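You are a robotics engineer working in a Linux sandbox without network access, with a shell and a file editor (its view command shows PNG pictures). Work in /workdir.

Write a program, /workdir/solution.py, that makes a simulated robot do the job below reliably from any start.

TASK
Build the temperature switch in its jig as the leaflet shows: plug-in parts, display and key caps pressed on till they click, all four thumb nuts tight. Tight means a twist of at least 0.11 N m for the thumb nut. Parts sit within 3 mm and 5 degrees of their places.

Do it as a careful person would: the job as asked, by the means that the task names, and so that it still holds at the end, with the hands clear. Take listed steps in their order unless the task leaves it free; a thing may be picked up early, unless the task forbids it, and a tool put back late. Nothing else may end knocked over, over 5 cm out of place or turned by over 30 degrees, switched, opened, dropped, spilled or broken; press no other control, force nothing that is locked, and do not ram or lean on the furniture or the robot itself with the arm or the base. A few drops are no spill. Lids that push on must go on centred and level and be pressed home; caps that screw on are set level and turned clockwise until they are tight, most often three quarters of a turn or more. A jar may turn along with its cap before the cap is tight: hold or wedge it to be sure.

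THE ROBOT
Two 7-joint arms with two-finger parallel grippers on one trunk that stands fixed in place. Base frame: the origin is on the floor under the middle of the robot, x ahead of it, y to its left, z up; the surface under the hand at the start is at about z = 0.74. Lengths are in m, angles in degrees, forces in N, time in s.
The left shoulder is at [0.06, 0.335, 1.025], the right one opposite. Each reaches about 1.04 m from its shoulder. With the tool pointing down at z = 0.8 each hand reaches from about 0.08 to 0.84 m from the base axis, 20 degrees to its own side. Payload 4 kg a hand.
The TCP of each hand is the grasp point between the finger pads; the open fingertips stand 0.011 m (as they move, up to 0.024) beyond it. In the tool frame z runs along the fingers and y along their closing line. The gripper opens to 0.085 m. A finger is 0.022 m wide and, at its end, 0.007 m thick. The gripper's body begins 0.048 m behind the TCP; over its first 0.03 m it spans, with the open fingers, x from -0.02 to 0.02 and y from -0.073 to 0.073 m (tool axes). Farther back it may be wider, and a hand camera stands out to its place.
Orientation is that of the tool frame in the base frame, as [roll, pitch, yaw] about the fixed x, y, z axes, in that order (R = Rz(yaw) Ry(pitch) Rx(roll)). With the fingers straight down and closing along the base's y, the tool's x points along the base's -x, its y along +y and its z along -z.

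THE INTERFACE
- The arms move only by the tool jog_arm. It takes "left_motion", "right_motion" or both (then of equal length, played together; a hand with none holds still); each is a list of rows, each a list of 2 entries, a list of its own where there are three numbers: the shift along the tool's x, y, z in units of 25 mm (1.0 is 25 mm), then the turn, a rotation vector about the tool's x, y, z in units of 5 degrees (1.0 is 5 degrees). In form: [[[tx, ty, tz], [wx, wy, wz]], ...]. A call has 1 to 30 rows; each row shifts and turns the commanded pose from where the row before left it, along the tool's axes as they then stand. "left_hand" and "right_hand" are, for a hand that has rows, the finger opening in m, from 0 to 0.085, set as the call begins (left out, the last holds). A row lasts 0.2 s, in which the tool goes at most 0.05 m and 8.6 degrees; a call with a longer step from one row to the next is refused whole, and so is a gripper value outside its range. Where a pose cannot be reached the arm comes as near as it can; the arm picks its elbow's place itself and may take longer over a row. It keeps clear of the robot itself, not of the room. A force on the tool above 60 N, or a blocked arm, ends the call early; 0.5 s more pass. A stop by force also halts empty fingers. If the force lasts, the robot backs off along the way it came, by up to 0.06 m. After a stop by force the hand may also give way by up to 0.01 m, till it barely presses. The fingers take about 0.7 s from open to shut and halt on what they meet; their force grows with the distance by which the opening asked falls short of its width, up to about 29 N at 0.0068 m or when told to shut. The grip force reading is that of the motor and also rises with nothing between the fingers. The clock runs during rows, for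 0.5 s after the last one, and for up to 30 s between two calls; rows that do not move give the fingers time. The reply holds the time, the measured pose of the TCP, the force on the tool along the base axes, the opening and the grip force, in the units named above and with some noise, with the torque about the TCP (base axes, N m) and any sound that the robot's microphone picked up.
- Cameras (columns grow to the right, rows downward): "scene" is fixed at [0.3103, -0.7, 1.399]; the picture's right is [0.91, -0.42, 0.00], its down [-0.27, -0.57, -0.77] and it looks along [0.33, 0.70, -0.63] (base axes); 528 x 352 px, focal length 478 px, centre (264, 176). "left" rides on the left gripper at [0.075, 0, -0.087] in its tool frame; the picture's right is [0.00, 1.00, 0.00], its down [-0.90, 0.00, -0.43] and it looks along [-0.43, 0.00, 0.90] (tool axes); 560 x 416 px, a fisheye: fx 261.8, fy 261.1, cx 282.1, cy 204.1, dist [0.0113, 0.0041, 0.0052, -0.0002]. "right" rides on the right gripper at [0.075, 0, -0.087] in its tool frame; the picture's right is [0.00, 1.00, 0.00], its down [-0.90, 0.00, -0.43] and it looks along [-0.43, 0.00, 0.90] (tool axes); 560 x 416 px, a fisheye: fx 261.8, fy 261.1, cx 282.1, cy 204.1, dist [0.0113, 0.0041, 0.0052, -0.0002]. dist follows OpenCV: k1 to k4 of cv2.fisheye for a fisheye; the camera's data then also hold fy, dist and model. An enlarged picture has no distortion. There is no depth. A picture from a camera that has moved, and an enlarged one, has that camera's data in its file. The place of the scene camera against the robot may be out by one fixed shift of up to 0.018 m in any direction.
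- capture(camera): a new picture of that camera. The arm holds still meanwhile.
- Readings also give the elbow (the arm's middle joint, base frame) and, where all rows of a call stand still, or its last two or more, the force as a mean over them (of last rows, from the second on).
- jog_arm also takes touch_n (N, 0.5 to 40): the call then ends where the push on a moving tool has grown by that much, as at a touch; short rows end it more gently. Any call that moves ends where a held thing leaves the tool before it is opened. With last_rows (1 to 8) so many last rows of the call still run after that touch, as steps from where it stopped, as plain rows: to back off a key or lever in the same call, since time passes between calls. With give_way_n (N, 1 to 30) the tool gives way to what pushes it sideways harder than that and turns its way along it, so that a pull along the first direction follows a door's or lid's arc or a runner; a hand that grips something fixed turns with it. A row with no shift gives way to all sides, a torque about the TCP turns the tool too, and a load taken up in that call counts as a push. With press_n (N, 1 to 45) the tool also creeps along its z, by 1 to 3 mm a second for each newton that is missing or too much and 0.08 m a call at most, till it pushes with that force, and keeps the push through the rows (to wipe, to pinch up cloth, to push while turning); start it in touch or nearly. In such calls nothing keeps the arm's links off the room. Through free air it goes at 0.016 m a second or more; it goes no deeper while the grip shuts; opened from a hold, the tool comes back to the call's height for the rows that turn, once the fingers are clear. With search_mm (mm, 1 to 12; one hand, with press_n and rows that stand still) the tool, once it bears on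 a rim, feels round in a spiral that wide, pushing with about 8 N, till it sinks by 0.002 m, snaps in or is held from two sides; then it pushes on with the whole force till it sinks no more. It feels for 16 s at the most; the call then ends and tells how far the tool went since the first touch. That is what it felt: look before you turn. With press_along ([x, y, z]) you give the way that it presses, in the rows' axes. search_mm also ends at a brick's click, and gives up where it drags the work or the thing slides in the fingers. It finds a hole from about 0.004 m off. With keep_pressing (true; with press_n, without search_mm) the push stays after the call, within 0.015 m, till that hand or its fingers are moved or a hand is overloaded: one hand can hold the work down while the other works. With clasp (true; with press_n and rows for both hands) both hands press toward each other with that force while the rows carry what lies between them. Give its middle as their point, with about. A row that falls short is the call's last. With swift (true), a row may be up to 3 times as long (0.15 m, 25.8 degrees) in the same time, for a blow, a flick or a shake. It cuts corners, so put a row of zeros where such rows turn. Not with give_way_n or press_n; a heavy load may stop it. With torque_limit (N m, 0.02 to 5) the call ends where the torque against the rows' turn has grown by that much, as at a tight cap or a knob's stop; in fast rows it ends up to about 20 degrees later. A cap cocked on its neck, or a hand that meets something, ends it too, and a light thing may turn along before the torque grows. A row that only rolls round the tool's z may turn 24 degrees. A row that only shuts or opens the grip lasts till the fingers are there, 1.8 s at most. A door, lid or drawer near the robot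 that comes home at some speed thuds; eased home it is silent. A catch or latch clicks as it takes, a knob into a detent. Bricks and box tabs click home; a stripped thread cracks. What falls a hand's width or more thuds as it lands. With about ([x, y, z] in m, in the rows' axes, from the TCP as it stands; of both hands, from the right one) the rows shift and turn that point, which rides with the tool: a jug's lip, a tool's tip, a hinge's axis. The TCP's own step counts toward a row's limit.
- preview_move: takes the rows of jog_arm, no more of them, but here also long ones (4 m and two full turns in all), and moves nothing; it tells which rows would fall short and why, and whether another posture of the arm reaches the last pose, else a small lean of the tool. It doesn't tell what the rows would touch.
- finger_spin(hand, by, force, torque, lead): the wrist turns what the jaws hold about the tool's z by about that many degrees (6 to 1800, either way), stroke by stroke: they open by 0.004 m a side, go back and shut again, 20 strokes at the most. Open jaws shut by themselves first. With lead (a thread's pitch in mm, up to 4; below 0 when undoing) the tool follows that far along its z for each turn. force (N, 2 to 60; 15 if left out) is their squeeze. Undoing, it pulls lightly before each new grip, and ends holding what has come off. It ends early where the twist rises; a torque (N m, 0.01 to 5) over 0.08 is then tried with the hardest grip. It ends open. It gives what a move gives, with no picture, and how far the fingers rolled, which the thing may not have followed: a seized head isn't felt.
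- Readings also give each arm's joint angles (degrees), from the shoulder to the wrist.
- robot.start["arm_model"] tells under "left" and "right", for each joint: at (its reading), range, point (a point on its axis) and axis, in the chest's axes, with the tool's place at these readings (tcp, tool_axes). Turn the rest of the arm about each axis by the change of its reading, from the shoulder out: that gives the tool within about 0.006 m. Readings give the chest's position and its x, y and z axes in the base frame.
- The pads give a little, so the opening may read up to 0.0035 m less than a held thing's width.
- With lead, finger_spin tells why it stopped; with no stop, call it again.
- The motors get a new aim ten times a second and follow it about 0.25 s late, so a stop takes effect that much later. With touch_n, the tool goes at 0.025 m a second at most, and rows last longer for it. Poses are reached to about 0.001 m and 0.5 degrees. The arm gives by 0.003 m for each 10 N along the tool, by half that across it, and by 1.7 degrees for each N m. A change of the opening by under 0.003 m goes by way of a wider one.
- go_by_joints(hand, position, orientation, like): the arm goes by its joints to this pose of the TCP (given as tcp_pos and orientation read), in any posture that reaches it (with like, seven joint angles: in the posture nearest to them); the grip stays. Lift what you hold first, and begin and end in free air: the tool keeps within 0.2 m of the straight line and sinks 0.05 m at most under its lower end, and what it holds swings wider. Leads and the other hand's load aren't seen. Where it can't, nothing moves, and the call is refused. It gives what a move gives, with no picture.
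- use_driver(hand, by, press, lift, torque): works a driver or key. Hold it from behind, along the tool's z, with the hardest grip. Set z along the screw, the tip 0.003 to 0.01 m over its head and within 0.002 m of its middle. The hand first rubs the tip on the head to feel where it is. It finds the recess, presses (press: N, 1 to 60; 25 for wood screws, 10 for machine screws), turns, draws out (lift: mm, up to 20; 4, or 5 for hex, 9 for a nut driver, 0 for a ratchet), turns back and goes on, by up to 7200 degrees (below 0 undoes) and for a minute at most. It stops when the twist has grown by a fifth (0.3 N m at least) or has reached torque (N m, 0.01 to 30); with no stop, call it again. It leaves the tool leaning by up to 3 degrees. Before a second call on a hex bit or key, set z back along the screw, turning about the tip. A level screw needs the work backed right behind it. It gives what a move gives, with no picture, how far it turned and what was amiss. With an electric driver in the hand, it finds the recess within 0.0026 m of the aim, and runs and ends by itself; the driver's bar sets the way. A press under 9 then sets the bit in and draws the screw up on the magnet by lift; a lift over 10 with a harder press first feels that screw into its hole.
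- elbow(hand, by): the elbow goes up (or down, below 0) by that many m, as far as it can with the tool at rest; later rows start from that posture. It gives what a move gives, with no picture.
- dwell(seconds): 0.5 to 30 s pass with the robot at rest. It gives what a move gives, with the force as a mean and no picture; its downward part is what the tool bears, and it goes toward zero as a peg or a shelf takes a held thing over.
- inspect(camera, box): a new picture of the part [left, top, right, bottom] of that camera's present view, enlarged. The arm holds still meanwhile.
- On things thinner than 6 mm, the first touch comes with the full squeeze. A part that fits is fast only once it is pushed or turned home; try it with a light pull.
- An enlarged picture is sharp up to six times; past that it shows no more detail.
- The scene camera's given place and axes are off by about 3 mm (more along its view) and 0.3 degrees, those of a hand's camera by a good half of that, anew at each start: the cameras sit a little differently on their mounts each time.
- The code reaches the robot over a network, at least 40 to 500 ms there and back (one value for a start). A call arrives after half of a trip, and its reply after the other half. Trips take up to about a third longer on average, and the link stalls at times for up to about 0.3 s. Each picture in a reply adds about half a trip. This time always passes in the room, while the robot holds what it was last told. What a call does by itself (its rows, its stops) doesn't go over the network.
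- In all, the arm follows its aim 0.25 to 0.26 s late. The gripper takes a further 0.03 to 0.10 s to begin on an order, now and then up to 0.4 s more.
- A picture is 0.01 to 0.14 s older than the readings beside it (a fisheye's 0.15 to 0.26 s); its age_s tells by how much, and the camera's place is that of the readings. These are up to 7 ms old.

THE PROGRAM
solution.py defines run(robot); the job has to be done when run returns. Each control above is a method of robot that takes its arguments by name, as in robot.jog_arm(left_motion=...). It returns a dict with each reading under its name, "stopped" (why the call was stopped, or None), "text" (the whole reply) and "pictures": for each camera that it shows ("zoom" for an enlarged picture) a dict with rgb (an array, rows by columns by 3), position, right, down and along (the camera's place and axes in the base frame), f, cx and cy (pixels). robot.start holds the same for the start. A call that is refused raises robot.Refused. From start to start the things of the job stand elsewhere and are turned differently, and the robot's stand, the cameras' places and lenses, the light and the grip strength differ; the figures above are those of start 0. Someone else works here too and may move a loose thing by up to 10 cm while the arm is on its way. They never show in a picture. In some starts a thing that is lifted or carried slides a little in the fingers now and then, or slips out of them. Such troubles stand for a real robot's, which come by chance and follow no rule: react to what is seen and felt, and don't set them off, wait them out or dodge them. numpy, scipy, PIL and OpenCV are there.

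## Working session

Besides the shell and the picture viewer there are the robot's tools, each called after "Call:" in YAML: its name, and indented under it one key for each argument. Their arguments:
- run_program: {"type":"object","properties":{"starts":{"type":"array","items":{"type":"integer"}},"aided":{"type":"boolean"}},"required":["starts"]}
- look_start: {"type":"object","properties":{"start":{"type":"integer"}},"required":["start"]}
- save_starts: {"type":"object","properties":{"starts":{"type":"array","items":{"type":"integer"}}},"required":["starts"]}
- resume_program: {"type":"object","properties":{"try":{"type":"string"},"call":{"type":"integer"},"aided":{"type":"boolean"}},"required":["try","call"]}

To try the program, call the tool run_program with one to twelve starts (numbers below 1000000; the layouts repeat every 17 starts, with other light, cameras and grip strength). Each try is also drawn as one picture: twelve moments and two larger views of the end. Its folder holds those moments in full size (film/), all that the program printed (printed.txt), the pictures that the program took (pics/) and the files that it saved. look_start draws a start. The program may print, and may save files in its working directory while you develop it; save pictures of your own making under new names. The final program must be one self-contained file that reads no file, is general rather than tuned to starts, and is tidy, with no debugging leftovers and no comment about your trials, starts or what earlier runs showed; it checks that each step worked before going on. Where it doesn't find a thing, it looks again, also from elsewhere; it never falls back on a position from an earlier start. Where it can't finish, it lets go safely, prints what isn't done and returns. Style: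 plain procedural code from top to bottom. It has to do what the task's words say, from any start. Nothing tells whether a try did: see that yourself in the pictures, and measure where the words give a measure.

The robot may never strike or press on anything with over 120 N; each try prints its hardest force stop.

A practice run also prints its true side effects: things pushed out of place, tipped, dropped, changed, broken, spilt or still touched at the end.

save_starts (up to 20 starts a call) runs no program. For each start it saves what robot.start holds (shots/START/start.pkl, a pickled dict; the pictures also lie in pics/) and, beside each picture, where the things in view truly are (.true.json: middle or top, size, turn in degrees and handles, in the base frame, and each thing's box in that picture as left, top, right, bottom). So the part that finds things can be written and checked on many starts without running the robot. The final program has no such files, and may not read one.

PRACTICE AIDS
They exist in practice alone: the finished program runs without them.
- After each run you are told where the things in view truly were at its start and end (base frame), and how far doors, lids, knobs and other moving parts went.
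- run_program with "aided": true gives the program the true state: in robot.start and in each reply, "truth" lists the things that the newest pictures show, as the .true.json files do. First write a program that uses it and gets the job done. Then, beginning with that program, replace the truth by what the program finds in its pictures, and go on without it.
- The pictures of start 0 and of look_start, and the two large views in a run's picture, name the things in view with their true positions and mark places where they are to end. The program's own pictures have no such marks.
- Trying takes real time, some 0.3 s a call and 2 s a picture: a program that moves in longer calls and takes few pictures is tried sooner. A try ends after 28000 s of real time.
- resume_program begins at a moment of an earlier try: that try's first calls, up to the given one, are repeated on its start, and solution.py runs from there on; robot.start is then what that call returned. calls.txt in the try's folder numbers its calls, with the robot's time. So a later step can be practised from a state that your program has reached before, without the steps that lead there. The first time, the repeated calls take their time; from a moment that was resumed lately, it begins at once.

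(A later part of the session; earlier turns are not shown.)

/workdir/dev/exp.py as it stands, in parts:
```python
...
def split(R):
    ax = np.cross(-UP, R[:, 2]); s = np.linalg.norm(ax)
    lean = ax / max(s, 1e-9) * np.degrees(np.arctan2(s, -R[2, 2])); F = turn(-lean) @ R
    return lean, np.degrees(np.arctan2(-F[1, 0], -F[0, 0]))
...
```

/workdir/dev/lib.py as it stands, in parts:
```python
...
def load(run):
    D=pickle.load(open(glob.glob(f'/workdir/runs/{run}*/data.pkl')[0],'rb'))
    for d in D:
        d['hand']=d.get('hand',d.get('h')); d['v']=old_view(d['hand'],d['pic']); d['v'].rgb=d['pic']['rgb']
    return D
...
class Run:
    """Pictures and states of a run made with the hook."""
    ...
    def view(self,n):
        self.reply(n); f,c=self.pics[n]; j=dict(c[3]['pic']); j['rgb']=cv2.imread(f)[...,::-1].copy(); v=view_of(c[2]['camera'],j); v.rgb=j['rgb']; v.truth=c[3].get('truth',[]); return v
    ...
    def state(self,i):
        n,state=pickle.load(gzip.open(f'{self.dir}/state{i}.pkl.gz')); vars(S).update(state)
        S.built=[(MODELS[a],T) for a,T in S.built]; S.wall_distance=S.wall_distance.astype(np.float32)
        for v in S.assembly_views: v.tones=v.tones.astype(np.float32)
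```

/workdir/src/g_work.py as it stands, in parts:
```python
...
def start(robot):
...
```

```bash
cd /workdir/dev; cat mont.py; cat > t10.py <<'E'
from lib import *
R=Run('019_start7'); R.state(13)
ims=[]
for n in (398,403,416,418,420,422):
    v=R.view(n); ims.append(cv2.resize(v.rgb[...,::-1],(500,500)))
    print(n,[(t['name'],np.round(np.array(t['centre'])*1000,1).tolist(),t.get('tilt')) for t in v.truth if 'cap' in t['name'] or 'display b' in t['name']])
cv2.imwrite('/tmp/a.png',np.vstack([np.hstack(ims[:3]),np.hstack(ims[3:])]))
R=Run('019_start2')
for c in R.calls:
    if c[0] in (1,2,5,40,71,73,74,75,76,78) and c[1]!='inspect': print(c[0],c[3]['left_joint angles'],c[3]['left_tcp_pos'],c[3].get('chest position'),c[3].get('chest axes'),c[3]['left_elbow'],{k:v for k,v in c[3].items() if not k.startswith(('left','right','chest'))})
E
python3 t10.py
```

```text
import sys, cv2, numpy as np
def mont(ims, cols, out='/tmp/a.png', size=None):
    ims=[cv2.imread(i) if isinstance(i,str) else i for i in ims]
    if size: ims=[cv2.resize(i,(size,int(size*i.shape[0]/i.shape[1])),interpolation=cv2.INTER_AREA if size<i.shape[1] else cv2.INTER_CUBIC) for i in ims]
    h=max(i.shape[0] for i in ims); w=max(i.shape[1] for i in ims)
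    rows=(len(ims)+cols-1)//cols
    o=np.zeros((rows*h,cols*w,3),np.uint8)
    for k,i in enumerate(ims):
        o[k//cols*h:k//cols*h+i.shape[0],k%cols*w:k%cols*w+i.shape[1]]=i
    cv2.imwrite(out,o)
if __name__=='__main__':
    a=sys.argv[1:]; size=None
    if a[1].isdigit(): size=int(a.pop(1))
    mont(a[1:],int(a[0]),size=size)
398 [('display board', [590.0, -31.0, 790.0], 0), ('key cap', [625.0, -247.0, 757.0], 0), ('key cap', [579.0, 3.0, 797.0], 0), ('key cap', [602.0, -65.0, 797.0], 0), ('key cap', [579.0, -65.0, 797.0], 0)]
403 [('display board', [590.0, -31.0, 790.0], 0), ('key cap', [603.0, 3.0, 818.0], 3), ('key cap', [579.0, 3.0, 797.0], 0), ('key cap', [602.0, -65.0, 797.0], 0), ('key cap', [579.0, -65.0, 797.0], 0)]
416 [('display board', [612.0, -150.0, 850.0], 4), ('key cap', [623.0, -116.0, 858.0], 3), ('key cap', [600.0, -116.0, 856.0], 6), ('key cap', [623.0, -184.0, 857.0], 4), ('key cap', [600.0, -184.0, 856.0], 4)]
418 [('display board', [512.0, -59.0, 850.0], 4), ('key cap', [523.0, -25.0, 858.0], 3), ('key cap', [500.0, -25.0, 856.0], 6), ('key cap', [523.0, -93.0, 857.0], 4), ('key cap', [500.0, -93.0, 856.0], 4)]
420 [('display board', [474.0, -155.0, 851.0], 4), ('key cap', [486.0, -121.0, 859.0], 3), ('key cap', [462.0, -121.0, 857.0], 6), ('key cap', [485.0, -189.0, 858.0], 4), ('key cap', [462.0, -189.0, 856.0], 4)]
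422 [('display board', [634.0, -25.0, 850.0], 5), ('key cap', [646.0, 9.0, 858.0], 3), ('key cap', [622.0, 9.0, 856.0], 6), ('key cap', [645.0, -59.0, 857.0], 5), ('key cap', [622.0, -59.0, 855.0], 5)]
1 [137.5, -42.5, 81.4, 83.7, 42.8, 100.4, 130.4] [0.4696, 0.2726, 1.091] [0.0001, 0.0002, 1.0248] [[1.0, 0.0, 0.0], [0.0, 1.0, 0.0], [0.0, 0.0, 1.0]] [0.2708, 0.5124, 1.3372] {'stopped': None, 't': 3.5, 'truth': [{'name': 'power board', 'centre': [0.58, 0.23, 0.763], 'size': [0.116, 0.051, 0.007], 'yaw': -90.0, 'tilt': 0, 'foot_top_z': [0.76, 0.767]}, {'name': 'board pillar', 'centre': [0.667, 0.137, 0.762], 'size': [0.01, 0.01, 0.022], 'yaw': -146.0, 'tilt': 0, 'foot_top_z': [0.751, 0.773]}, {'name': 'board pillar', 'centre': [0.522, 0.108, 0.762], 'size': [0.01, 0.01, 0.022], 'yaw': 21.0, 'tilt': 0, 'foot_top_z': [0.751, 0.773]}, {'name': 'board pillar', 'centre': [0.523, -0.095, 0.762], 'size': [0.01, 0.01, 0.022], 'yaw': 63.0, 'tilt': 0, 'foot_top_z': [0.751, 0.773]}, {'name': 'board pillar', 'centre': [0.769, 0.124, 0.762], 'size': [0.01, 0.01, 0.022], 'yaw': 54.0, 'tilt': 0, 'foot_top_z': [0.751, 0.773]}, {'name': 'display board', 'centre': [0.664, 0.23, 0.765], 'size': [0.116, 0.051, 0.009], 'yaw': -90.0, 'tilt': 0, 'foot_top_z': [0.76, 0.769]}, {'name': 'case cover', 'centre': [0.842, 0.381, 0.76], 'size': [0.124, 0.059, 0.041], 'yaw': -87.0, 'tilt': 0, 'foot_top_z': [0.74, 0.781]}, {'name': 'plug-in relay', 'centre': [0.505, 0.143, 0.759], 'size': [0.016, 0.019, 0.017], 'yaw': -35.0, 'tilt': 0, 'foot_top_z': [0.751, 0.768]}, {'name': 'blade fuse', 'centre': [0.66, 0.382, 0.76], 'size': [0.006, 0.019, 0.018], 'yaw': -74.0, 'tilt': 0, 'foot_top_z': [0.751, 0.769]}, {'name': 'buzzer', 'centre': [0.693, 0.014, 0.758], 'size': [0.012, 0.012, 0.015], 'yaw': 124.0, 'tilt':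 0, 'foot_top_z': [0.751, 0.766]}, {'name': 'output connector', 'centre': [0.755, 0.168, 0.759], 'size': [0.012, 0.02, 0.016], 'yaw': 100.0, 'tilt': 0, 'foot_top_z': [0.751, 0.767]}, {'name': 'display module', 'centre': [0.703, -0.187, 0.757], 'size': [0.044, 0.024, 0.012], 'yaw': -138.0, 'tilt': 0, 'foot_top_z': [0.751, 0.762]}, {'name': 'key cap', 'centre': [0.69, 0.064, 0.757], 'size': [0.011, 0.011, 0.012], 'yaw': 140.0, 'tilt': 0, 'foot_top_z': [0.751, 0.763]}, {'name': 'key cap', 'centre': [0.77, 0.045, 0.757], 'size': [0.011, 0.011, 0.012], 'yaw': 149.0, 'tilt': 0, 'foot_top_z': [0.751, 0.763]}, {'name': 'key cap', 'centre': [0.497, 0.005, 0.757], 'size': [0.011, 0.011, 0.012], 'yaw': 12.0, 'tilt': 0, 'foot_top_z': [0.751, 0.763]}, {'name': 'key cap', 'centre': [0.716, -0.278, 0.757], 'size': [0.011, 0.011, 0.012], 'yaw': 87.0, 'tilt': 0, 'foot_top_z': [0.751, 0.763]}]}
2 [175.3, -60.6, 99.5, 44.8, 62.3, 104.3, 48.8] [0.6491, 0.1445, 1.0099] [0.0001, 0.0002, 1.0248] [[1.0, 0.0, 0.0], [0.0, 1.0, 0.0], [0.0, 0.0, 1.0]] [0.4228, 0.3472, 1.2393] {'stopped': None, 't': 7.7, 'truth': [{'name': 'power board', 'centre': [0.58, 0.23, 0.763], 'size': [0.116, 0.051, 0.007], 'yaw': -90.0, 'tilt': 0, 'foot_top_z': [0.76, 0.767]}, {'name': 'board pillar', 'centre': [0.667, 0.137, 0.762], 'size': [0.01, 0.01, 0.022], 'yaw': -146.0, 'tilt': 0, 'foot_top_z': [0.751, 0.773]}, {'name': 'board pillar', 'centre': [0.522, 0.108, 0.762], 'size': [0.01, 0.01, 0.022], 'yaw': 21.0, 'tilt': 0, 'foot_top_z': [0.751, 0.773]}, {'name': 'board pillar', 'centre': [0.523, -0.095, 0.762], 'size': [0.01, 0.01, 0.022], 'yaw': 63.0, 'tilt': 0, 'foot_top_z': [0.751, 0.773]}, {'name': 'board pillar', 'centre': [0.769, 0.124, 0.762], 'size': [0.01, 0.01, 0.022], 'yaw': 54.0, 'tilt': 0, 'foot_top_z': [0.751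, 0.773]}, {'name': 'display board', 'centre': [0.664, 0.23, 0.765], 'size': [0.116, 0.051, 0.009], 'yaw': -90.0, 'tilt': 0, 'foot_top_z': [0.76, 0.769]}, {'name': 'case cover', 'centre': [0.842, 0.381, 0.76], 'size': [0.124, 0.059, 0.041], 'yaw': -87.0, 'tilt': 0, 'foot_top_z': [0.74, 0.781]}, {'name': 'plug-in relay', 'centre': [0.505, 0.143, 0.759], 'size': [0.016, 0.019, 0.017], 'yaw': -35.0, 'tilt': 0, 'foot_top_z': [0.751, 0.768]}, {'name': 'blade fuse', 'centre': [0.66, 0.382, 0.76], 'size': [0.006, 0.019, 0.018], 'yaw': -74.0, 'tilt': 0, 'foot_top_z': [0.751, 0.769]}, {'name': 'buzzer', 'centre': [0.693, 0.014, 0.758], 'size': [0.012, 0.012, 0.015], 'yaw': 124.0, 'tilt': 0, 'foot_top_z': [0.751, 0.766]}, {'name': 'output connector', 'centre': [0.755, 0.168, 0.759], 'size': [0.012, 0.02, 0.016], 'yaw': 100.0, 'tilt': 0, 'foot_top_z': [0.751, 0.767]}, {'name': 'display module', 'centre': [0.703, -0.187, 0.757], 'size': [0.044, 0.024, 0.012], 'yaw': -138.0, 'tilt': 0, 'foot_top_z': [0.751, 0.762]}, {'name': 'key cap', 'centre': [0.69, 0.064, 0.757], 'size': [0.011, 0.011, 0.012], 'yaw': 140.0, 'tilt': 0, 'foot_top_z': [0.751, 0.763]}, {'name': 'key cap', 'centre': [0.77, 0.045, 0.757], 'size': [0.011, 0.011, 0.012], 'yaw': 149.0, 'tilt': 0, 'foot_top_z': [0.751, 0.763]}, {'name': 'key cap', 'centre': [0.497, 0.005, 0.757], 'size': [0.011, 0.011, 0.012], 'yaw': 12.0, 'tilt': 0, 'foot_top_z': [0.751, 0.763]}, {'name': 'key cap', 'centre': [0.716, -0.278, 0.757], 'size': [0.011, 0.011, 0.012], 'yaw': 87.0, 'tilt': 0, 'foot_top_z': [0.751, 0.763]}]}
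5 [148.9, -60.1, 94.9, 53.7, 62.6, 103.7, 65.4] [0.6506, 0.3766, 1.0105] [0.0001, 0.0002, 1.0248] [[1.0, 0.0, 0.0], [0.0, 1.0, 0.0], [0.0, 0.0, 1.0]] [0.3758, 0.5072, 1.2405] {'stopped': None, 't': 12.0, 'truth': [{'name': 'power board', 'centre': [0.58, 0.23, 0.763], 'size': [0.116, 0.051, 0.007], 'yaw': -90.0, 'tilt': 0, 'foot_top_z': [0.76, 0.767]}, {'name': 'board pillar', 'centre': [0.667, 0.137, 0.762], 'size': [0.01, 0.01, 0.022], 'yaw': -146.0, 'tilt': 0, 'foot_top_z': [0.751, 0.773]}, {'name': 'board pillar', 'centre': [0.522, 0.108, 0.762], 'size': [0.01, 0.01, 0.022], 'yaw': 21.0, 'tilt': 0, 'foot_top_z': [0.751, 0.773]}, {'name': 'board pillar', 'centre': [0.523, -0.095, 0.762], 'size': [0.01, 0.01, 0.022], 'yaw': 63.0, 'tilt': 0, 'foot_top_z': [0.751, 0.773]}, {'name': 'board pillar', 'centre': [0.769, 0.124, 0.762], 'size': [0.01, 0.01, 0.022], 'yaw': 54.0, 'tilt': 0, 'foot_top_z': [0.751, 0.773]}, {'name': 'display board', 'centre': [0.664, 0.23, 0.765], 'size': [0.116, 0.051, 0.009], 'yaw': -90.0, 'tilt': 0, 'foot_top_z': [0.76, 0.769]}, {'name': 'case cover', 'centre': [0.842, 0.381, 0.76], 'size': [0.124, 0.059, 0.041], 'yaw': -87.0, 'tilt': 0, 'foot_top_z': [0.74, 0.781]}, {'name': 'plug-in relay', 'centre': [0.505, 0.143, 0.759], 'size': [0.016, 0.019, 0.017], 'yaw': -35.0, 'tilt': 0, 'foot_top_z': [0.751, 0.768]}, {'name': 'blade fuse', 'centre': [0.66, 0.382, 0.76], 'size': [0.006, 0.019, 0.018], 'yaw': -74.0, 'tilt': 0, 'foot_top_z': [0.751, 0.769]}, {'name': 'buzzer', 'centre': [0.693, 0.014, 0.758], 'size': [0.012, 0.012, 0.015], 'yaw': 124.0, 'tilt': 0, 'foot_top_z': [0.751, 0.766]}, {'name': 'output connector', 'centre': [0.755, 0.168, 0.759], 'size': [0.012, 0.02, 0.016], 'yaw': 100.0, 'tilt': 0, 'foot_top_z': [0.751, 0.767]}, {'name': 'display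 module', 'centre': [0.703, -0.187, 0.757], 'size': [0.044, 0.024, 0.012], 'yaw': -138.0, 'tilt': 0, 'foot_top_z': [0.751, 0.762]}, {'name': 'key cap', 'centre': [0.69, 0.064, 0.757], 'size': [0.011, 0.011, 0.012], 'yaw': 140.0, 'tilt': 0, 'foot_top_z': [0.751, 0.763]}, {'name': 'key cap', 'centre': [0.77, 0.045, 0.757], 'size': [0.011, 0.011, 0.012], 'yaw': 149.0, 'tilt': 0, 'foot_top_z': [0.751, 0.763]}, {'name': 'key cap', 'centre': [0.497, 0.005, 0.757], 'size': [0.011, 0.011, 0.012], 'yaw': 12.0, 'tilt': 0, 'foot_top_z': [0.751, 0.763]}, {'name': 'key cap', 'centre': [0.716, -0.278, 0.757], 'size': [0.011, 0.011, 0.012], 'yaw': 87.0, 'tilt': 0, 'foot_top_z': [0.751, 0.763]}]}
40 [112.6, -24.3, 104.0, 100.7, 24.7, 74.4, 75.5] [0.4301, 0.4002, 1.0196] [0.0001, 0.0002, 1.0248] [[1.0, 0.0, 0.0], [0.0, 1.0, 0.0], [0.0, 0.0, 1.0]] [0.1392, 0.4808, 1.4089] {'stopped': None, 't': 108.0, 'truth': [{'name': 'power board', 'centre': [0.58, 0.23, 0.763], 'size': [0.116, 0.051, 0.007], 'yaw': -90.0, 'tilt': 0, 'foot_top_z': [0.76, 0.767]}, {'name': 'board pillar', 'centre': [0.667, 0.137, 0.762], 'size': [0.01, 0.01, 0.022], 'yaw': -146.0, 'tilt': 0, 'foot_top_z': [0.751, 0.773]}, {'name': 'board pillar', 'centre': [0.522, 0.108, 0.762], 'size': [0.01, 0.01, 0.022], 'yaw': 21.0, 'tilt': 0, 'foot_top_z': [0.751, 0.773]}, {'name': 'board pillar', 'centre': [0.523, -0.095, 0.762], 'size': [0.01, 0.01, 0.022], 'yaw': 63.0, 'tilt': 0, 'foot_top_z': [0.751, 0.773]}, {'name': 'board pillar', 'centre': [0.769, 0.124, 0.762], 'size': [0.01, 0.01, 0.022], 'yaw': 54.0, 'tilt': 0, 'foot_top_z': [0.751, 0.773]}, {'name': 'display board', 'centre': [0.664, 0.23, 0.765], 'size': [0.116, 0.051, 0.009], 'yaw': -90.0, 'tilt': 0, 'foot_top_z': [0.76, 0.769]}, {'name': 'case cover', 'centre': [0.842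, 0.381, 0.76], 'size': [0.124, 0.059, 0.041], 'yaw': -87.0, 'tilt': 0, 'foot_top_z': [0.74, 0.781]}, {'name': 'plug-in relay', 'centre': [0.505, 0.143, 0.759], 'size': [0.016, 0.019, 0.017], 'yaw': -35.0, 'tilt': 0, 'foot_top_z': [0.751, 0.768]}, {'name': 'blade fuse', 'centre': [0.66, 0.382, 0.76], 'size': [0.006, 0.019, 0.018], 'yaw': -74.0, 'tilt': 0, 'foot_top_z': [0.751, 0.769]}, {'name': 'buzzer', 'centre': [0.693, 0.014, 0.758], 'size': [0.012, 0.012, 0.015], 'yaw': 124.0, 'tilt': 0, 'foot_top_z': [0.751, 0.766]}, {'name': 'output connector', 'centre': [0.755, 0.168, 0.759], 'size': [0.012, 0.02, 0.016], 'yaw': 100.0, 'tilt': 0, 'foot_top_z': [0.751, 0.767]}, {'name': 'display module', 'centre': [0.703, -0.187, 0.757], 'size': [0.044, 0.024, 0.012], 'yaw': -138.0, 'tilt': 0, 'foot_top_z': [0.751, 0.762]}, {'name': 'key cap', 'centre': [0.69, 0.064, 0.757], 'size': [0.011, 0.011, 0.012], 'yaw': 140.0, 'tilt': 0, 'foot_top_z': [0.751, 0.763]}, {'name': 'key cap', 'centre': [0.77, 0.045, 0.757], 'size': [0.011, 0.011, 0.012], 'yaw': 149.0, 'tilt': 0, 'foot_top_z': [0.751, 0.763]}, {'name': 'key cap', 'centre': [0.497, 0.005, 0.757], 'size': [0.011, 0.011, 0.012], 'yaw': 12.0, 'tilt': 0, 'foot_top_z': [0.751, 0.763]}, {'name': 'key cap', 'centre': [0.716, -0.278, 0.757], 'size': [0.011, 0.011, 0.012], 'yaw': 87.0, 'tilt': 0, 'foot_top_z': [0.751, 0.763]}]}
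71 [166.5, -72.9, 104.5, 44.6, 67.9, 92.5, 60.2] [0.7239, 0.254, 0.8633] [0.0001, 0.0002, 1.0248] [[1.0, 0.0, 0.0], [0.0, 1.0, 0.0], [0.0, 0.0, 1.0]] [0.4519, 0.4106, 1.1572] {'stopped': None, 't': 182.7, 'truth': [{'name': 'power board', 'centre': [0.59, 0.071, 0.765], 'size': [0.116, 0.051, 0.007], 'yaw': -90.0, 'tilt': 0, 'foot_top_z': [0.762, 0.769]}, {'name': 'board pillar', 'centre': [0.667, 0.137, 0.762], 'size': [0.01, 0.01, 0.022], 'yaw': -146.0, 'tilt': 0, 'foot_top_z': [0.751, 0.773]}, {'name': 'board pillar', 'centre': [0.522, 0.108, 0.762], 'size': [0.01, 0.01, 0.022], 'yaw': 21.0, 'tilt': 0, 'foot_top_z': [0.751, 0.773]}, {'name': 'board pillar', 'centre': [0.523, -0.095, 0.762], 'size': [0.01, 0.01, 0.022], 'yaw': 63.0, 'tilt': 0, 'foot_top_z': [0.751, 0.773]}, {'name': 'board pillar', 'centre': [0.769, 0.124, 0.762], 'size': [0.01, 0.01, 0.022], 'yaw': 54.0, 'tilt': 0, 'foot_top_z': [0.751, 0.773]}, {'name': 'display board', 'centre': [0.664, 0.23, 0.765], 'size': [0.116, 0.051, 0.009], 'yaw': -90.0, 'tilt': 0, 'foot_top_z': [0.76, 0.769]}, {'name': 'case cover', 'centre': [0.842, 0.381, 0.76], 'size': [0.124, 0.059, 0.041], 'yaw': -87.0, 'tilt': 0, 'foot_top_z': [0.74, 0.781]}, {'name': 'plug-in relay', 'centre': [0.505, 0.143, 0.759], 'size': [0.016, 0.019, 0.017], 'yaw': -35.0, 'tilt': 0, 'foot_top_z': [0.751, 0.768]}, {'name': 'blade fuse', 'centre': [0.66, 0.382, 0.76], 'size': [0.006, 0.019, 0.018], 'yaw': -74.0, 'tilt': 0, 'foot_top_z': [0.751, 0.769]}, {'name': 'buzzer', 'centre': [0.693, 0.014, 0.758], 'size': [0.012, 0.012, 0.015], 'yaw': 124.0, 'tilt': 0, 'foot_top_z': [0.751, 0.766]}, {'name': 'output connector', 'centre': [0.755, 0.168, 0.759], 'size': [0.012, 0.02, 0.016], 'yaw': 100.0, 'tilt': 0, 'foot_top_z': [0.751, 0.767]}, {'name': 'display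 module', 'centre': [0.703, -0.187, 0.757], 'size': [0.044, 0.024, 0.012], 'yaw': -138.0, 'tilt': 0, 'foot_top_z': [0.751, 0.762]}, {'name': 'key cap', 'centre': [0.69, 0.064, 0.757], 'size': [0.011, 0.011, 0.012], 'yaw': 140.0, 'tilt': 0, 'foot_top_z': [0.751, 0.763]}, {'name': 'key cap', 'centre': [0.77, 0.045, 0.757], 'size': [0.011, 0.011, 0.012], 'yaw': 149.0, 'tilt': 0, 'foot_top_z': [0.751, 0.763]}, {'name': 'key cap', 'centre': [0.497, 0.005, 0.757], 'size': [0.011, 0.011, 0.012], 'yaw': 12.0, 'tilt': 0, 'foot_top_z': [0.751, 0.763]}, {'name': 'key cap', 'centre': [0.716, -0.278, 0.757], 'size': [0.011, 0.011, 0.012], 'yaw': 87.0, 'tilt': 0, 'foot_top_z': [0.751, 0.763]}]}
73 [175.7, -77.3, 94.2, 38.3, 78.8, 97.6, 55.8] [0.724, 0.1727, 0.8607] [0.0001, 0.0002, 1.0248] [[1.0, 0.0, 0.0], [0.0, 1.0, 0.0], [0.0, 0.0, 1.0]] [0.4703, 0.351, 1.1203] {'stopped': None, 't': 185.1, 'truth': [{'name': 'power board', 'centre': [0.59, 0.071, 0.765], 'size': [0.116, 0.051, 0.007], 'yaw': -90.0, 'tilt': 0, 'foot_top_z': [0.762, 0.769]}, {'name': 'board pillar', 'centre': [0.667, 0.137, 0.762], 'size': [0.01, 0.01, 0.022], 'yaw': -146.0, 'tilt': 0, 'foot_top_z': [0.751, 0.773]}, {'name': 'board pillar', 'centre': [0.522, 0.108, 0.762], 'size': [0.01, 0.01, 0.022], 'yaw': 21.0, 'tilt': 0, 'foot_top_z': [0.751, 0.773]}, {'name': 'board pillar', 'centre': [0.523, -0.095, 0.762], 'size': [0.01, 0.01, 0.022], 'yaw': 63.0, 'tilt': 0, 'foot_top_z': [0.751, 0.773]}, {'name': 'board pillar', 'centre': [0.769, 0.124, 0.762], 'size': [0.01, 0.01, 0.022], 'yaw': 54.0, 'tilt': 0, 'foot_top_z': [0.751, 0.773]}, {'name': 'display board', 'centre': [0.664, 0.23, 0.765], 'size': [0.116, 0.051, 0.009], 'yaw': -90.0, 'tilt': 0, 'foot_top_z': [0.76, 0.769]}, {'name': 'case cover', 'centre': [0.842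, 0.381, 0.76], 'size': [0.124, 0.059, 0.041], 'yaw': -87.0, 'tilt': 0, 'foot_top_z': [0.74, 0.781]}, {'name': 'plug-in relay', 'centre': [0.505, 0.143, 0.759], 'size': [0.016, 0.019, 0.017], 'yaw': -35.0, 'tilt': 0, 'foot_top_z': [0.751, 0.768]}, {'name': 'blade fuse', 'centre': [0.66, 0.382, 0.76], 'size': [0.006, 0.019, 0.018], 'yaw': -74.0, 'tilt': 0, 'foot_top_z': [0.751, 0.769]}, {'name': 'buzzer', 'centre': [0.693, 0.014, 0.758], 'size': [0.012, 0.012, 0.015], 'yaw': 124.0, 'tilt': 0, 'foot_top_z': [0.751, 0.766]}, {'name': 'output connector', 'centre': [0.755, 0.168, 0.759], 'size': [0.012, 0.02, 0.016], 'yaw': 100.0, 'tilt': 0, 'foot_top_z': [0.751, 0.767]}, {'name': 'display module', 'centre': [0.703, -0.187, 0.757], 'size': [0.044, 0.024, 0.012], 'yaw': -138.0, 'tilt': 0, 'foot_top_z': [0.751, 0.762]}, {'name': 'key cap', 'centre': [0.69, 0.064, 0.757], 'size': [0.011, 0.011, 0.012], 'yaw': 140.0, 'tilt': 0, 'foot_top_z': [0.751, 0.763]}, {'name': 'key cap', 'centre': [0.77, 0.045, 0.757], 'size': [0.011, 0.011, 0.012], 'yaw': 149.0, 'tilt': 0, 'foot_top_z': [0.751, 0.763]}, {'name': 'key cap', 'centre': [0.497, 0.005, 0.757], 'size': [0.011, 0.011, 0.012], 'yaw': 12.0, 'tilt': 0, 'foot_top_z': [0.751, 0.763]}, {'name': 'key cap', 'centre': [0.716, -0.278, 0.757], 'size': [0.011, 0.011, 0.012], 'yaw': 87.0, 'tilt': 0, 'foot_top_z': [0.751, 0.763]}]}
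74 [175.2, -76.1, 96.1, 39.0, 76.5, 96.7, 55.8] [0.7238, 0.1738, 0.8673] [0.0001, 0.0002, 1.0248] [[1.0, 0.0, 0.0], [0.0, 1.0, 0.0], [0.0, 0.0, 1.0]] [0.4642, 0.3527, 1.1328] {'stopped': None, 't': 186.2, 'truth': [{'name': 'power board', 'centre': [0.59, 0.071, 0.765], 'size': [0.116, 0.051, 0.007], 'yaw': -90.0, 'tilt': 0, 'foot_top_z': [0.762, 0.769]}, {'name': 'board pillar', 'centre': [0.667, 0.137, 0.762], 'size': [0.01, 0.01, 0.022], 'yaw': -146.0, 'tilt': 0, 'foot_top_z': [0.751, 0.773]}, {'name': 'board pillar', 'centre': [0.522, 0.108, 0.762], 'size': [0.01, 0.01, 0.022], 'yaw': 21.0, 'tilt': 0, 'foot_top_z': [0.751, 0.773]}, {'name': 'board pillar', 'centre': [0.523, -0.095, 0.762], 'size': [0.01, 0.01, 0.022], 'yaw': 63.0, 'tilt': 0, 'foot_top_z': [0.751, 0.773]}, {'name': 'board pillar', 'centre': [0.769, 0.124, 0.762], 'size': [0.01, 0.01, 0.022], 'yaw': 54.0, 'tilt': 0, 'foot_top_z': [0.751, 0.773]}, {'name': 'display board', 'centre': [0.664, 0.23, 0.765], 'size': [0.116, 0.051, 0.009], 'yaw': -90.0, 'tilt': 0, 'foot_top_z': [0.76, 0.769]}, {'name': 'case cover', 'centre': [0.842, 0.381, 0.76], 'size': [0.124, 0.059, 0.041], 'yaw': -87.0, 'tilt': 0, 'foot_top_z': [0.74, 0.781]}, {'name': 'plug-in relay', 'centre': [0.505, 0.143, 0.759], 'size': [0.016, 0.019, 0.017], 'yaw': -35.0, 'tilt': 0, 'foot_top_z': [0.751, 0.768]}, {'name': 'blade fuse', 'centre': [0.66, 0.382, 0.76], 'size': [0.006, 0.019, 0.018], 'yaw': -74.0, 'tilt': 0, 'foot_top_z': [0.751, 0.769]}, {'name': 'buzzer', 'centre': [0.693, 0.014, 0.758], 'size': [0.012, 0.012, 0.015], 'yaw': 124.0, 'tilt': 0, 'foot_top_z': [0.751, 0.766]}, {'name': 'output connector', 'centre': [0.755, 0.168, 0.759], 'size': [0.012, 0.02, 0.016], 'yaw': 100.0, 'tilt': 0, 'foot_top_z': [0.751, 0.767]}, {'name': 'display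 module', 'centre': [0.703, -0.187, 0.757], 'size': [0.044, 0.024, 0.012], 'yaw': -138.0, 'tilt': 0, 'foot_top_z': [0.751, 0.762]}, {'name': 'key cap', 'centre': [0.69, 0.064, 0.757], 'size': [0.011, 0.011, 0.012], 'yaw': 140.0, 'tilt': 0, 'foot_top_z': [0.751, 0.763]}, {'name': 'key cap', 'centre': [0.77, 0.045, 0.757], 'size': [0.011, 0.011, 0.012], 'yaw': 149.0, 'tilt': 0, 'foot_top_z': [0.751, 0.763]}, {'name': 'key cap', 'centre': [0.497, 0.005, 0.757], 'size': [0.011, 0.011, 0.012], 'yaw': 12.0, 'tilt': 0, 'foot_top_z': [0.751, 0.763]}, {'name': 'key cap', 'centre': [0.716, -0.278, 0.757], 'size': [0.011, 0.011, 0.012], 'yaw': 87.0, 'tilt': 0, 'foot_top_z': [0.751, 0.763]}]}
75 [112.2, -24.4, 103.9, 100.6, 24.4, 74.4, 76.1] [0.4299, 0.4006, 1.0199] [0.0001, 0.0002, 1.0248] [[1.0, 0.0, 0.0], [0.0, 1.0, 0.0], [0.0, 0.0, 1.0]] [0.1366, 0.4783, 1.4141] {'stopped': None, 't': 190.1, 'truth': [{'name': 'power board', 'centre': [0.59, 0.071, 0.765], 'size': [0.116, 0.051, 0.007], 'yaw': -90.0, 'tilt': 0, 'foot_top_z': [0.762, 0.769]}, {'name': 'board pillar', 'centre': [0.667, 0.137, 0.762], 'size': [0.01, 0.01, 0.022], 'yaw': -146.0, 'tilt': 0, 'foot_top_z': [0.751, 0.773]}, {'name': 'board pillar', 'centre': [0.522, 0.108, 0.762], 'size': [0.01, 0.01, 0.022], 'yaw': 21.0, 'tilt': 0, 'foot_top_z': [0.751, 0.773]}, {'name': 'board pillar', 'centre': [0.523, -0.095, 0.762], 'size': [0.01, 0.01, 0.022], 'yaw': 63.0, 'tilt': 0, 'foot_top_z': [0.751, 0.773]}, {'name': 'board pillar', 'centre': [0.769, 0.124, 0.762], 'size': [0.01, 0.01, 0.022], 'yaw': 54.0, 'tilt': 0, 'foot_top_z': [0.751, 0.773]}, {'name': 'display board', 'centre': [0.664, 0.23, 0.765], 'size': [0.116, 0.051, 0.009], 'yaw': -90.0, 'tilt': 0, 'foot_top_z': [0.76, 0.769]}, {'name': 'case cover', 'centre': [0.842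, 0.381, 0.76], 'size': [0.124, 0.059, 0.041], 'yaw': -87.0, 'tilt': 0, 'foot_top_z': [0.74, 0.781]}, {'name': 'plug-in relay', 'centre': [0.505, 0.143, 0.759], 'size': [0.016, 0.019, 0.017], 'yaw': -35.0, 'tilt': 0, 'foot_top_z': [0.751, 0.768]}, {'name': 'blade fuse', 'centre': [0.66, 0.382, 0.76], 'size': [0.006, 0.019, 0.018], 'yaw': -74.0, 'tilt': 0, 'foot_top_z': [0.751, 0.769]}, {'name': 'buzzer', 'centre': [0.693, 0.014, 0.758], 'size': [0.012, 0.012, 0.015], 'yaw': 124.0, 'tilt': 0, 'foot_top_z': [0.751, 0.766]}, {'name': 'output connector', 'centre': [0.755, 0.168, 0.759], 'size': [0.012, 0.02, 0.016], 'yaw': 100.0, 'tilt': 0, 'foot_top_z': [0.751, 0.767]}, {'name': 'display module', 'centre': [0.703, -0.187, 0.757], 'size': [0.044, 0.024, 0.012], 'yaw': -138.0, 'tilt': 0, 'foot_top_z': [0.751, 0.762]}, {'name': 'key cap', 'centre': [0.69, 0.064, 0.757], 'size': [0.011, 0.011, 0.012], 'yaw': 140.0, 'tilt': 0, 'foot_top_z': [0.751, 0.763]}, {'name': 'key cap', 'centre': [0.77, 0.045, 0.757], 'size': [0.011, 0.011, 0.012], 'yaw': 149.0, 'tilt': 0, 'foot_top_z': [0.751, 0.763]}, {'name': 'key cap', 'centre': [0.497, 0.005, 0.757], 'size': [0.011, 0.011, 0.012], 'yaw': 12.0, 'tilt': 0, 'foot_top_z': [0.751, 0.763]}, {'name': 'key cap', 'centre': [0.716, -0.278, 0.757], 'size': [0.011, 0.011, 0.012], 'yaw': 87.0, 'tilt': 0, 'foot_top_z': [0.751, 0.763]}]}
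76 [175.4, -76.6, 93.0, 42.9, 78.8, 97.9, 51.6] [0.7087, 0.1565, 0.8677] [0.0001, 0.0002, 1.0248] [[1.0, 0.0, 0.0], [0.0, 1.0, 0.0], [0.0, 0.0, 1.0]] [0.4672, 0.3502, 1.1314] {'stopped': None, 't': 193.8, 'truth': [{'name': 'power board', 'centre': [0.59, 0.071, 0.765], 'size': [0.116, 0.051, 0.007], 'yaw': -90.0, 'tilt': 0, 'foot_top_z': [0.762, 0.769]}, {'name': 'board pillar', 'centre': [0.667, 0.137, 0.762], 'size': [0.01, 0.01, 0.022], 'yaw': -146.0, 'tilt': 0, 'foot_top_z': [0.751, 0.773]}, {'name': 'board pillar', 'centre': [0.522, 0.108, 0.762], 'size': [0.01, 0.01, 0.022], 'yaw': 21.0, 'tilt': 0, 'foot_top_z': [0.751, 0.773]}, {'name': 'board pillar', 'centre': [0.523, -0.095, 0.762], 'size': [0.01, 0.01, 0.022], 'yaw': 63.0, 'tilt': 0, 'foot_top_z': [0.751, 0.773]}, {'name': 'board pillar', 'centre': [0.769, 0.124, 0.762], 'size': [0.01, 0.01, 0.022], 'yaw': 54.0, 'tilt': 0, 'foot_top_z': [0.751, 0.773]}, {'name': 'display board', 'centre': [0.664, 0.23, 0.765], 'size': [0.116, 0.051, 0.009], 'yaw': -90.0, 'tilt': 0, 'foot_top_z': [0.76, 0.769]}, {'name': 'case cover', 'centre': [0.842, 0.381, 0.76], 'size': [0.124, 0.059, 0.041], 'yaw': -87.0, 'tilt': 0, 'foot_top_z': [0.74, 0.781]}, {'name': 'plug-in relay', 'centre': [0.505, 0.143, 0.759], 'size': [0.016, 0.019, 0.017], 'yaw': -35.0, 'tilt': 0, 'foot_top_z': [0.751, 0.768]}, {'name': 'blade fuse', 'centre': [0.66, 0.382, 0.76], 'size': [0.006, 0.019, 0.018], 'yaw': -74.0, 'tilt': 0, 'foot_top_z': [0.751, 0.769]}, {'name': 'buzzer', 'centre': [0.693, 0.014, 0.758], 'size': [0.012, 0.012, 0.015], 'yaw': 124.0, 'tilt': 0, 'foot_top_z': [0.751, 0.766]}, {'name': 'output connector', 'centre': [0.755, 0.168, 0.759], 'size': [0.012, 0.02, 0.016], 'yaw': 100.0, 'tilt': 0, 'foot_top_z': [0.751, 0.767]}, {'name': 'display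 module', 'centre': [0.703, -0.187, 0.757], 'size': [0.044, 0.024, 0.012], 'yaw': -138.0, 'tilt': 0, 'foot_top_z': [0.751, 0.762]}, {'name': 'key cap', 'centre': [0.69, 0.064, 0.757], 'size': [0.011, 0.011, 0.012], 'yaw': 140.0, 'tilt': 0, 'foot_top_z': [0.751, 0.763]}, {'name': 'key cap', 'centre': [0.77, 0.045, 0.757], 'size': [0.011, 0.011, 0.012], 'yaw': 149.0, 'tilt': 0, 'foot_top_z': [0.751, 0.763]}, {'name': 'key cap', 'centre': [0.497, 0.005, 0.757], 'size': [0.011, 0.011, 0.012], 'yaw': 12.0, 'tilt': 0, 'foot_top_z': [0.751, 0.763]}, {'name': 'key cap', 'centre': [0.716, -0.278, 0.757], 'size': [0.011, 0.011, 0.012], 'yaw': 87.0, 'tilt': 0, 'foot_top_z': [0.751, 0.763]}]}
78 [175.5, -75.6, 97.4, 42.1, 75.1, 96.0, 50.8] [0.7123, 0.1592, 0.8645] [0.0001, 0.0002, 1.0248] [[1.0, 0.0, 0.0], [0.0, 1.0, 0.0], [0.0, 0.0, 1.0]] [0.4665, 0.3497, 1.1372] {'stopped': None, 't': 198.0, 'truth': [{'name': 'power board', 'centre': [0.59, 0.071, 0.765], 'size': [0.116, 0.051, 0.007], 'yaw': -90.0, 'tilt': 0, 'foot_top_z': [0.762, 0.769]}, {'name': 'board pillar', 'centre': [0.667, 0.137, 0.762], 'size': [0.01, 0.01, 0.022], 'yaw': -146.0, 'tilt': 0, 'foot_top_z': [0.751, 0.773]}, {'name': 'board pillar', 'centre': [0.522, 0.108, 0.762], 'size': [0.01, 0.01, 0.022], 'yaw': 21.0, 'tilt': 0, 'foot_top_z': [0.751, 0.773]}, {'name': 'board pillar', 'centre': [0.523, -0.095, 0.762], 'size': [0.01, 0.01, 0.022], 'yaw': 63.0, 'tilt': 0, 'foot_top_z': [0.751, 0.773]}, {'name': 'board pillar', 'centre': [0.769, 0.124, 0.762], 'size': [0.01, 0.01, 0.022], 'yaw': 54.0, 'tilt': 0, 'foot_top_z': [0.751, 0.773]}, {'name': 'display board', 'centre': [0.664, 0.23, 0.765], 'size': [0.116, 0.051, 0.009], 'yaw': -90.0, 'tilt': 0, 'foot_top_z': [0.76, 0.769]}, {'name': 'case cover', 'centre': [0.842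, 0.381, 0.76], 'size': [0.124, 0.059, 0.041], 'yaw': -87.0, 'tilt': 0, 'foot_top_z': [0.74, 0.781]}, {'name': 'plug-in relay', 'centre': [0.505, 0.143, 0.759], 'size': [0.016, 0.019, 0.017], 'yaw': -35.0, 'tilt': 0, 'foot_top_z': [0.751, 0.768]}, {'name': 'blade fuse', 'centre': [0.66, 0.382, 0.76], 'size': [0.006, 0.019, 0.018], 'yaw': -74.0, 'tilt': 0, 'foot_top_z': [0.751, 0.769]}, {'name': 'buzzer', 'centre': [0.693, 0.014, 0.758], 'size': [0.012, 0.012, 0.015], 'yaw': 124.0, 'tilt': 0, 'foot_top_z': [0.751, 0.766]}, {'name': 'output connector', 'centre': [0.755, 0.168, 0.759], 'size': [0.012, 0.02, 0.016], 'yaw': 100.0, 'tilt': 0, 'foot_top_z': [0.751, 0.767]}, {'name': 'display module', 'centre': [0.703, -0.187, 0.757], 'size': [0.044, 0.024, 0.012], 'yaw': -138.0, 'tilt': 0, 'foot_top_z': [0.751, 0.762]}, {'name': 'key cap', 'centre': [0.69, 0.064, 0.757], 'size': [0.011, 0.011, 0.012], 'yaw': 140.0, 'tilt': 0, 'foot_top_z': [0.751, 0.763]}, {'name': 'key cap', 'centre': [0.77, 0.045, 0.757], 'size': [0.011, 0.011, 0.012], 'yaw': 149.0, 'tilt': 0, 'foot_top_z': [0.751, 0.763]}, {'name': 'key cap', 'centre': [0.497, 0.005, 0.757], 'size': [0.011, 0.011, 0.012], 'yaw': 12.0, 'tilt': 0, 'foot_top_z': [0.751, 0.763]}, {'name': 'key cap', 'centre': [0.716, -0.278, 0.757], 'size': [0.011, 0.011, 0.012], 'yaw': 87.0, 'tilt': 0, 'foot_top_z': [0.751, 0.763]}]}
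```

View /tmp/a.png

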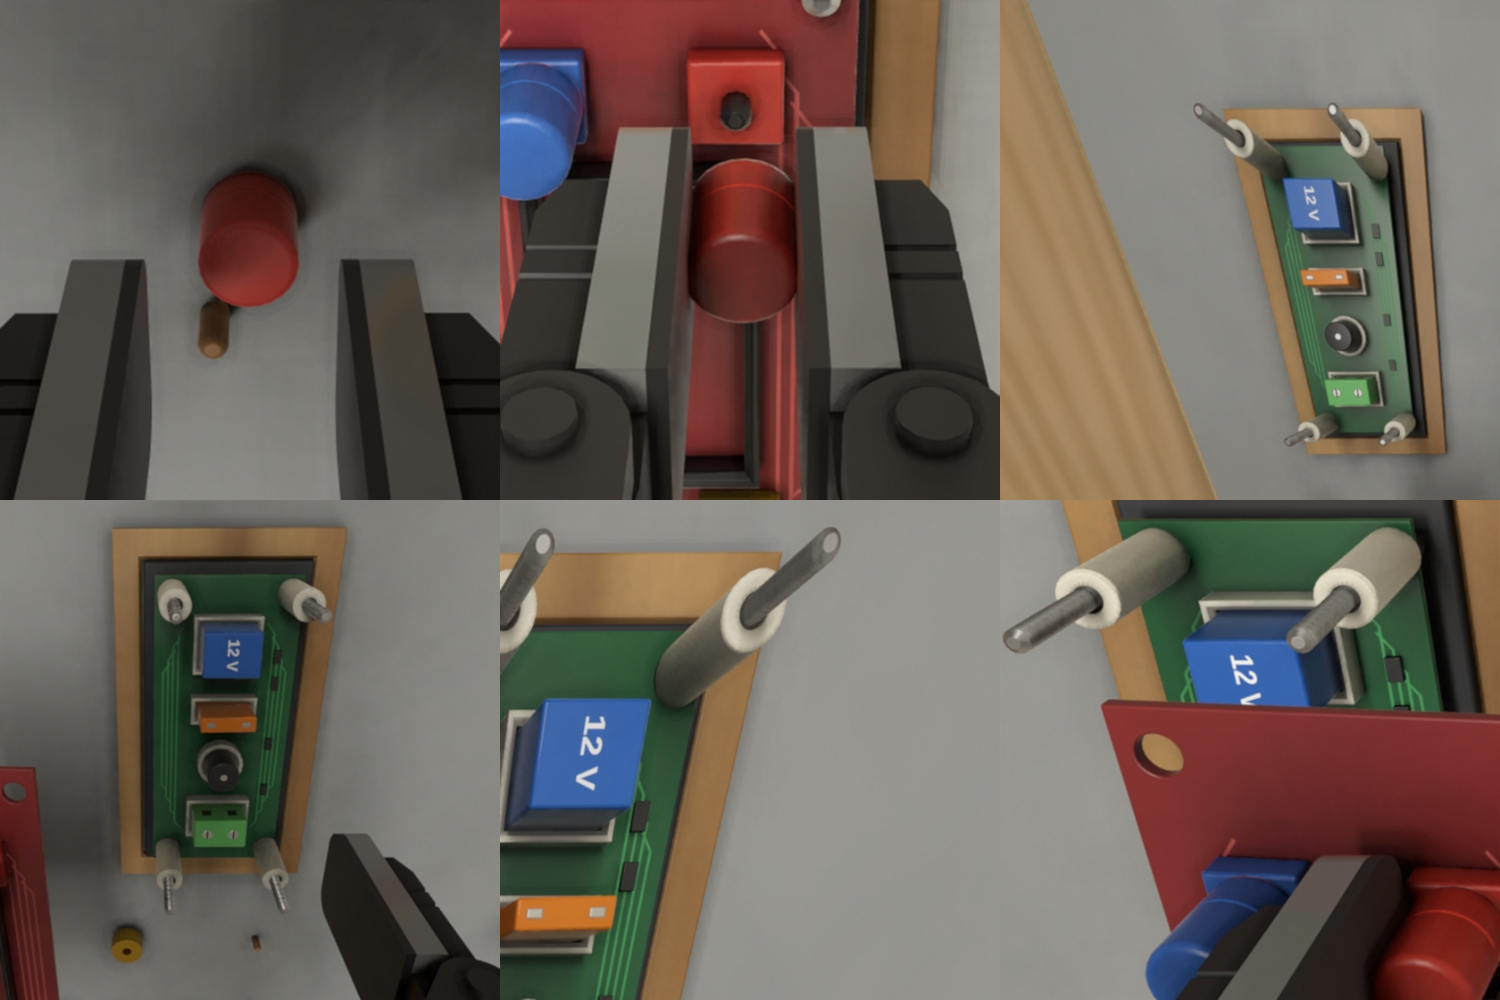

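```bash
cd /workdir/dev; cat > t11.py <<'E'
import pickle,glob,os,numpy as np
for f in sorted(glob.glob('/workdir/shots/*/start.pkl'),key=lambda f:int(f.split('/')[-2])):
    s=pickle.load(open(f,'rb')); print(f.split('/')[-2],[int(v) for v in s['left_joint angles']],[int(v) for v in s['right_joint angles']],np.round(np.array(s['left_tcp_pos'])*1000).astype(int),np.round(np.array(s['right_tcp_pos'])*1000).astype(int),s['chest position'])
m=s['arm_model']['left']; print([j['range'] for j in (m['joints'] if 'joints' in m else m)])
E
python3 t11.py 2>&1 | cut -c1-220; cd ..; grep -h "430\.\|429\." runs/019_start3/log.txt | head -3 | cut -c1-200; python3 - <<'E'
import pickle
for r in (3,5,7):
    C=pickle.load(open(f'/workdir/runs/019_start{r}/calls.pkl','rb'))
    for h in ('left','right'):
        J=[[int(v) for v in c[3][h+'_joint angles']] for c in C if c[1]!='inspect' and abs(c[3][h+'_tcp_pos'][0]-.43)<.003 and abs(abs(c[3][h+'_tcp_pos'][1])-.4)<.003]
        U=[]; [U.append(j) for j in J if not U or max(abs(a-b) for a,b in zip(j,U[-1]))>6]; print(r,h,U[:4])
E
```

```text
0 [-2, 31, -40, 75, 19, 80, 143] [-24, 30, -64, 78, 27, 87, 142] [ 520  157 1026] [ 493 -229 1070] [-0.0, 0.0, 1.0248]
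1 [-10, 26, -38, 84, 16, 75, 150] [-28, 22, -71, 87, 21, 84, 137] [ 499  215 1018] [ 417 -194 1081] [0.0001, -0.0, 1.0248]
2 [137, -42, 81, 83, 42, 100, 130] [9, 35, -32, 66, 18, 82, 140] [ 470  273 1091] [ 536  -90 1019] [0.0001, 0.0002, 1.0248]
3 [-4, 16, -37, 84, 10, 83, 146] [-32, 34, -69, 90, 32, 78, 139] [ 429  166 1084] [ 480 -254 1010] [-0.0001, -0.0001, 1.025]
4 [9, 19, -27, 80, 9, 81, 143] [-26, 32, -67, 81, 29, 85, 140] [ 444  121 1067] [ 492 -232 1054] [0.0, -0.0, 1.0248]
5 [4, 20, -32, 85, 10, 77, 142] [-29, 29, -65, 81, 26, 85, 144] [ 440  132 1044] [ 484 -248 1063] [-0.0001, 0.0001, 1.0249]
6 [-5, 16, -38, 88, 10, 79, 146] [-9, 32, -45, 83, 23, 73, 142] [ 426  172 1062] [ 511 -184  989] [0.0002, -0.0002, 1.025]
7 [-10, 23, -34, 86, 13, 74, 154] [-10, 30, -48, 76, 22, 82, 143] [ 492  231 1020] [ 510 -186 1043] [0.0001, -0.0001, 1.0249]
8 [-5, 18, -42, 82, 12, 83, 142] [-21, 28, -53, 84, 22, 78, 146] [ 434  152 1081] [ 492 -231 1028] [0.0002, 0.0, 1.0248]
9 [-10, 27, -40, 84, 18, 74, 148] [-34, 20, -74, 87, 19, 86, 140] [ 503  206 1005] [ 408 -213 1096] [-0.0001, 0.0, 1.0248]
10 [23, 17, -25, 85, 7, 78, 130] [-38, 18, -74, 90, 17, 85, 143] [ 373   46 1054] [ 401 -226 1092] [-0.0001, 0.0, 1.0247]
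11 [-11, 20, -30, 87, 10, 75, 159] [-11, 31, -47, 81, 23, 76, 142] [ 480  254 1035] [ 511 -186 1007] [-0.0002, -0.0001, 1.0248]
12 [-16, 27, -48, 83, 20, 78, 147] [18, 22, -21, 74, 7, 84, 141] [ 496  223 1028] [ 452  -85 1078] [-0.0001, 0.0001, 1.0249]
13 [-31, 23, -58, 85, 19, 82, 153] [-13, 32, -51, 82, 25, 77, 141] [ 468  276 1063] [ 509 -191 1005] [-0.0001, 0.0001, 1.0248]
14 [-4, 26, -31, 85, 14, 71, 151] [4, 18, -32, 78, 10, 85, 143] [505 202 996] [ 440 -134 1089] [0.0003, 0.0, 1.0248]
15 [-9, 19, -27, 87, 9, 75, 160] [-2, 20, -40, 86, 13, 77, 141] [ 481  253 1035] [ 436 -146 1048] [-0.0002, -0.0001, 1.0246]
16 [-19, 27, -46, 91, 20, 70, 149] [-4, 19, -41, 84, 12, 80, 142] [486 243 991] [ 434 -150 1066] [0.0001, 0.0, 1.025]
Traceback (most recent call last):
  File "/workdir/dev/t11.py", line 4, in <module>
    m=s['arm_model']['left']; print([j['range'] for j in (m['joints'] if 'joints' in m else m)])
                                     ~^^^^^^^^^
TypeError: string indices must be integers, not 'str'
    #1 t3 r r14  [ 429.6 -400.9 1019.3] lean [ 0.1 -0. ] yaw -90.0 F[0.5, 0.1, -0.1] w85.4 j[71.3, 86.5]  
    #15 t24 r r8  [ 430.  -398.7 1020.6] lean [ 0.1 -0. ] yaw -90.0 F[0.7, 0.2, -0.9] w85.4 j[71.6, 85.4]  
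    #26 t49 l r27  [ 430.2  398.3 1021.4] lean [0.2 0. ] yaw 90.2 F[0.5, -0.3, -0.2] w85.2 j[70.1, 100.2]  
3 left [[-23, 11, -15, 98, 3, 69, 96], [-10, 11, 0, 98, 0, 70, 100], [-30, 12, -24, 98, 5, 70, 94]]
3 right [[-49, 17, -49, 97, 13, 71, 86], [-37, 13, -32, 98, 7, 70, 93], [-24, 11, -16, 98, 3, 70, 97], [-18, 11, -9, 98, 2, 70, 99]]
5 left [[-19, 11, -10, 98, 2, 69, 98], [-12, 10, 0, 99, 0, 69, 101], [-3, 10, 8, 99, -1, 69, 103]]
5 right [[-45, 15, -43, 97, 11, 71, 89], [-31, 12, -25, 98, 5, 69, 95]]
7 left [[-21, 11, -13, 98, 2, 69, 97], [4, 11, 19, 99, -3, 70, 105], [11, 11, 26, 99, -5, 70, 106], [3, 10, 17, 99, -3, 69, 105]]
7 right [[-32, 13, -26, 98, 6, 70, 94], [-25, 12, -18, 98, 4, 70, 96], [-33, 13, -28, 98, 6, 69, 94]]
```

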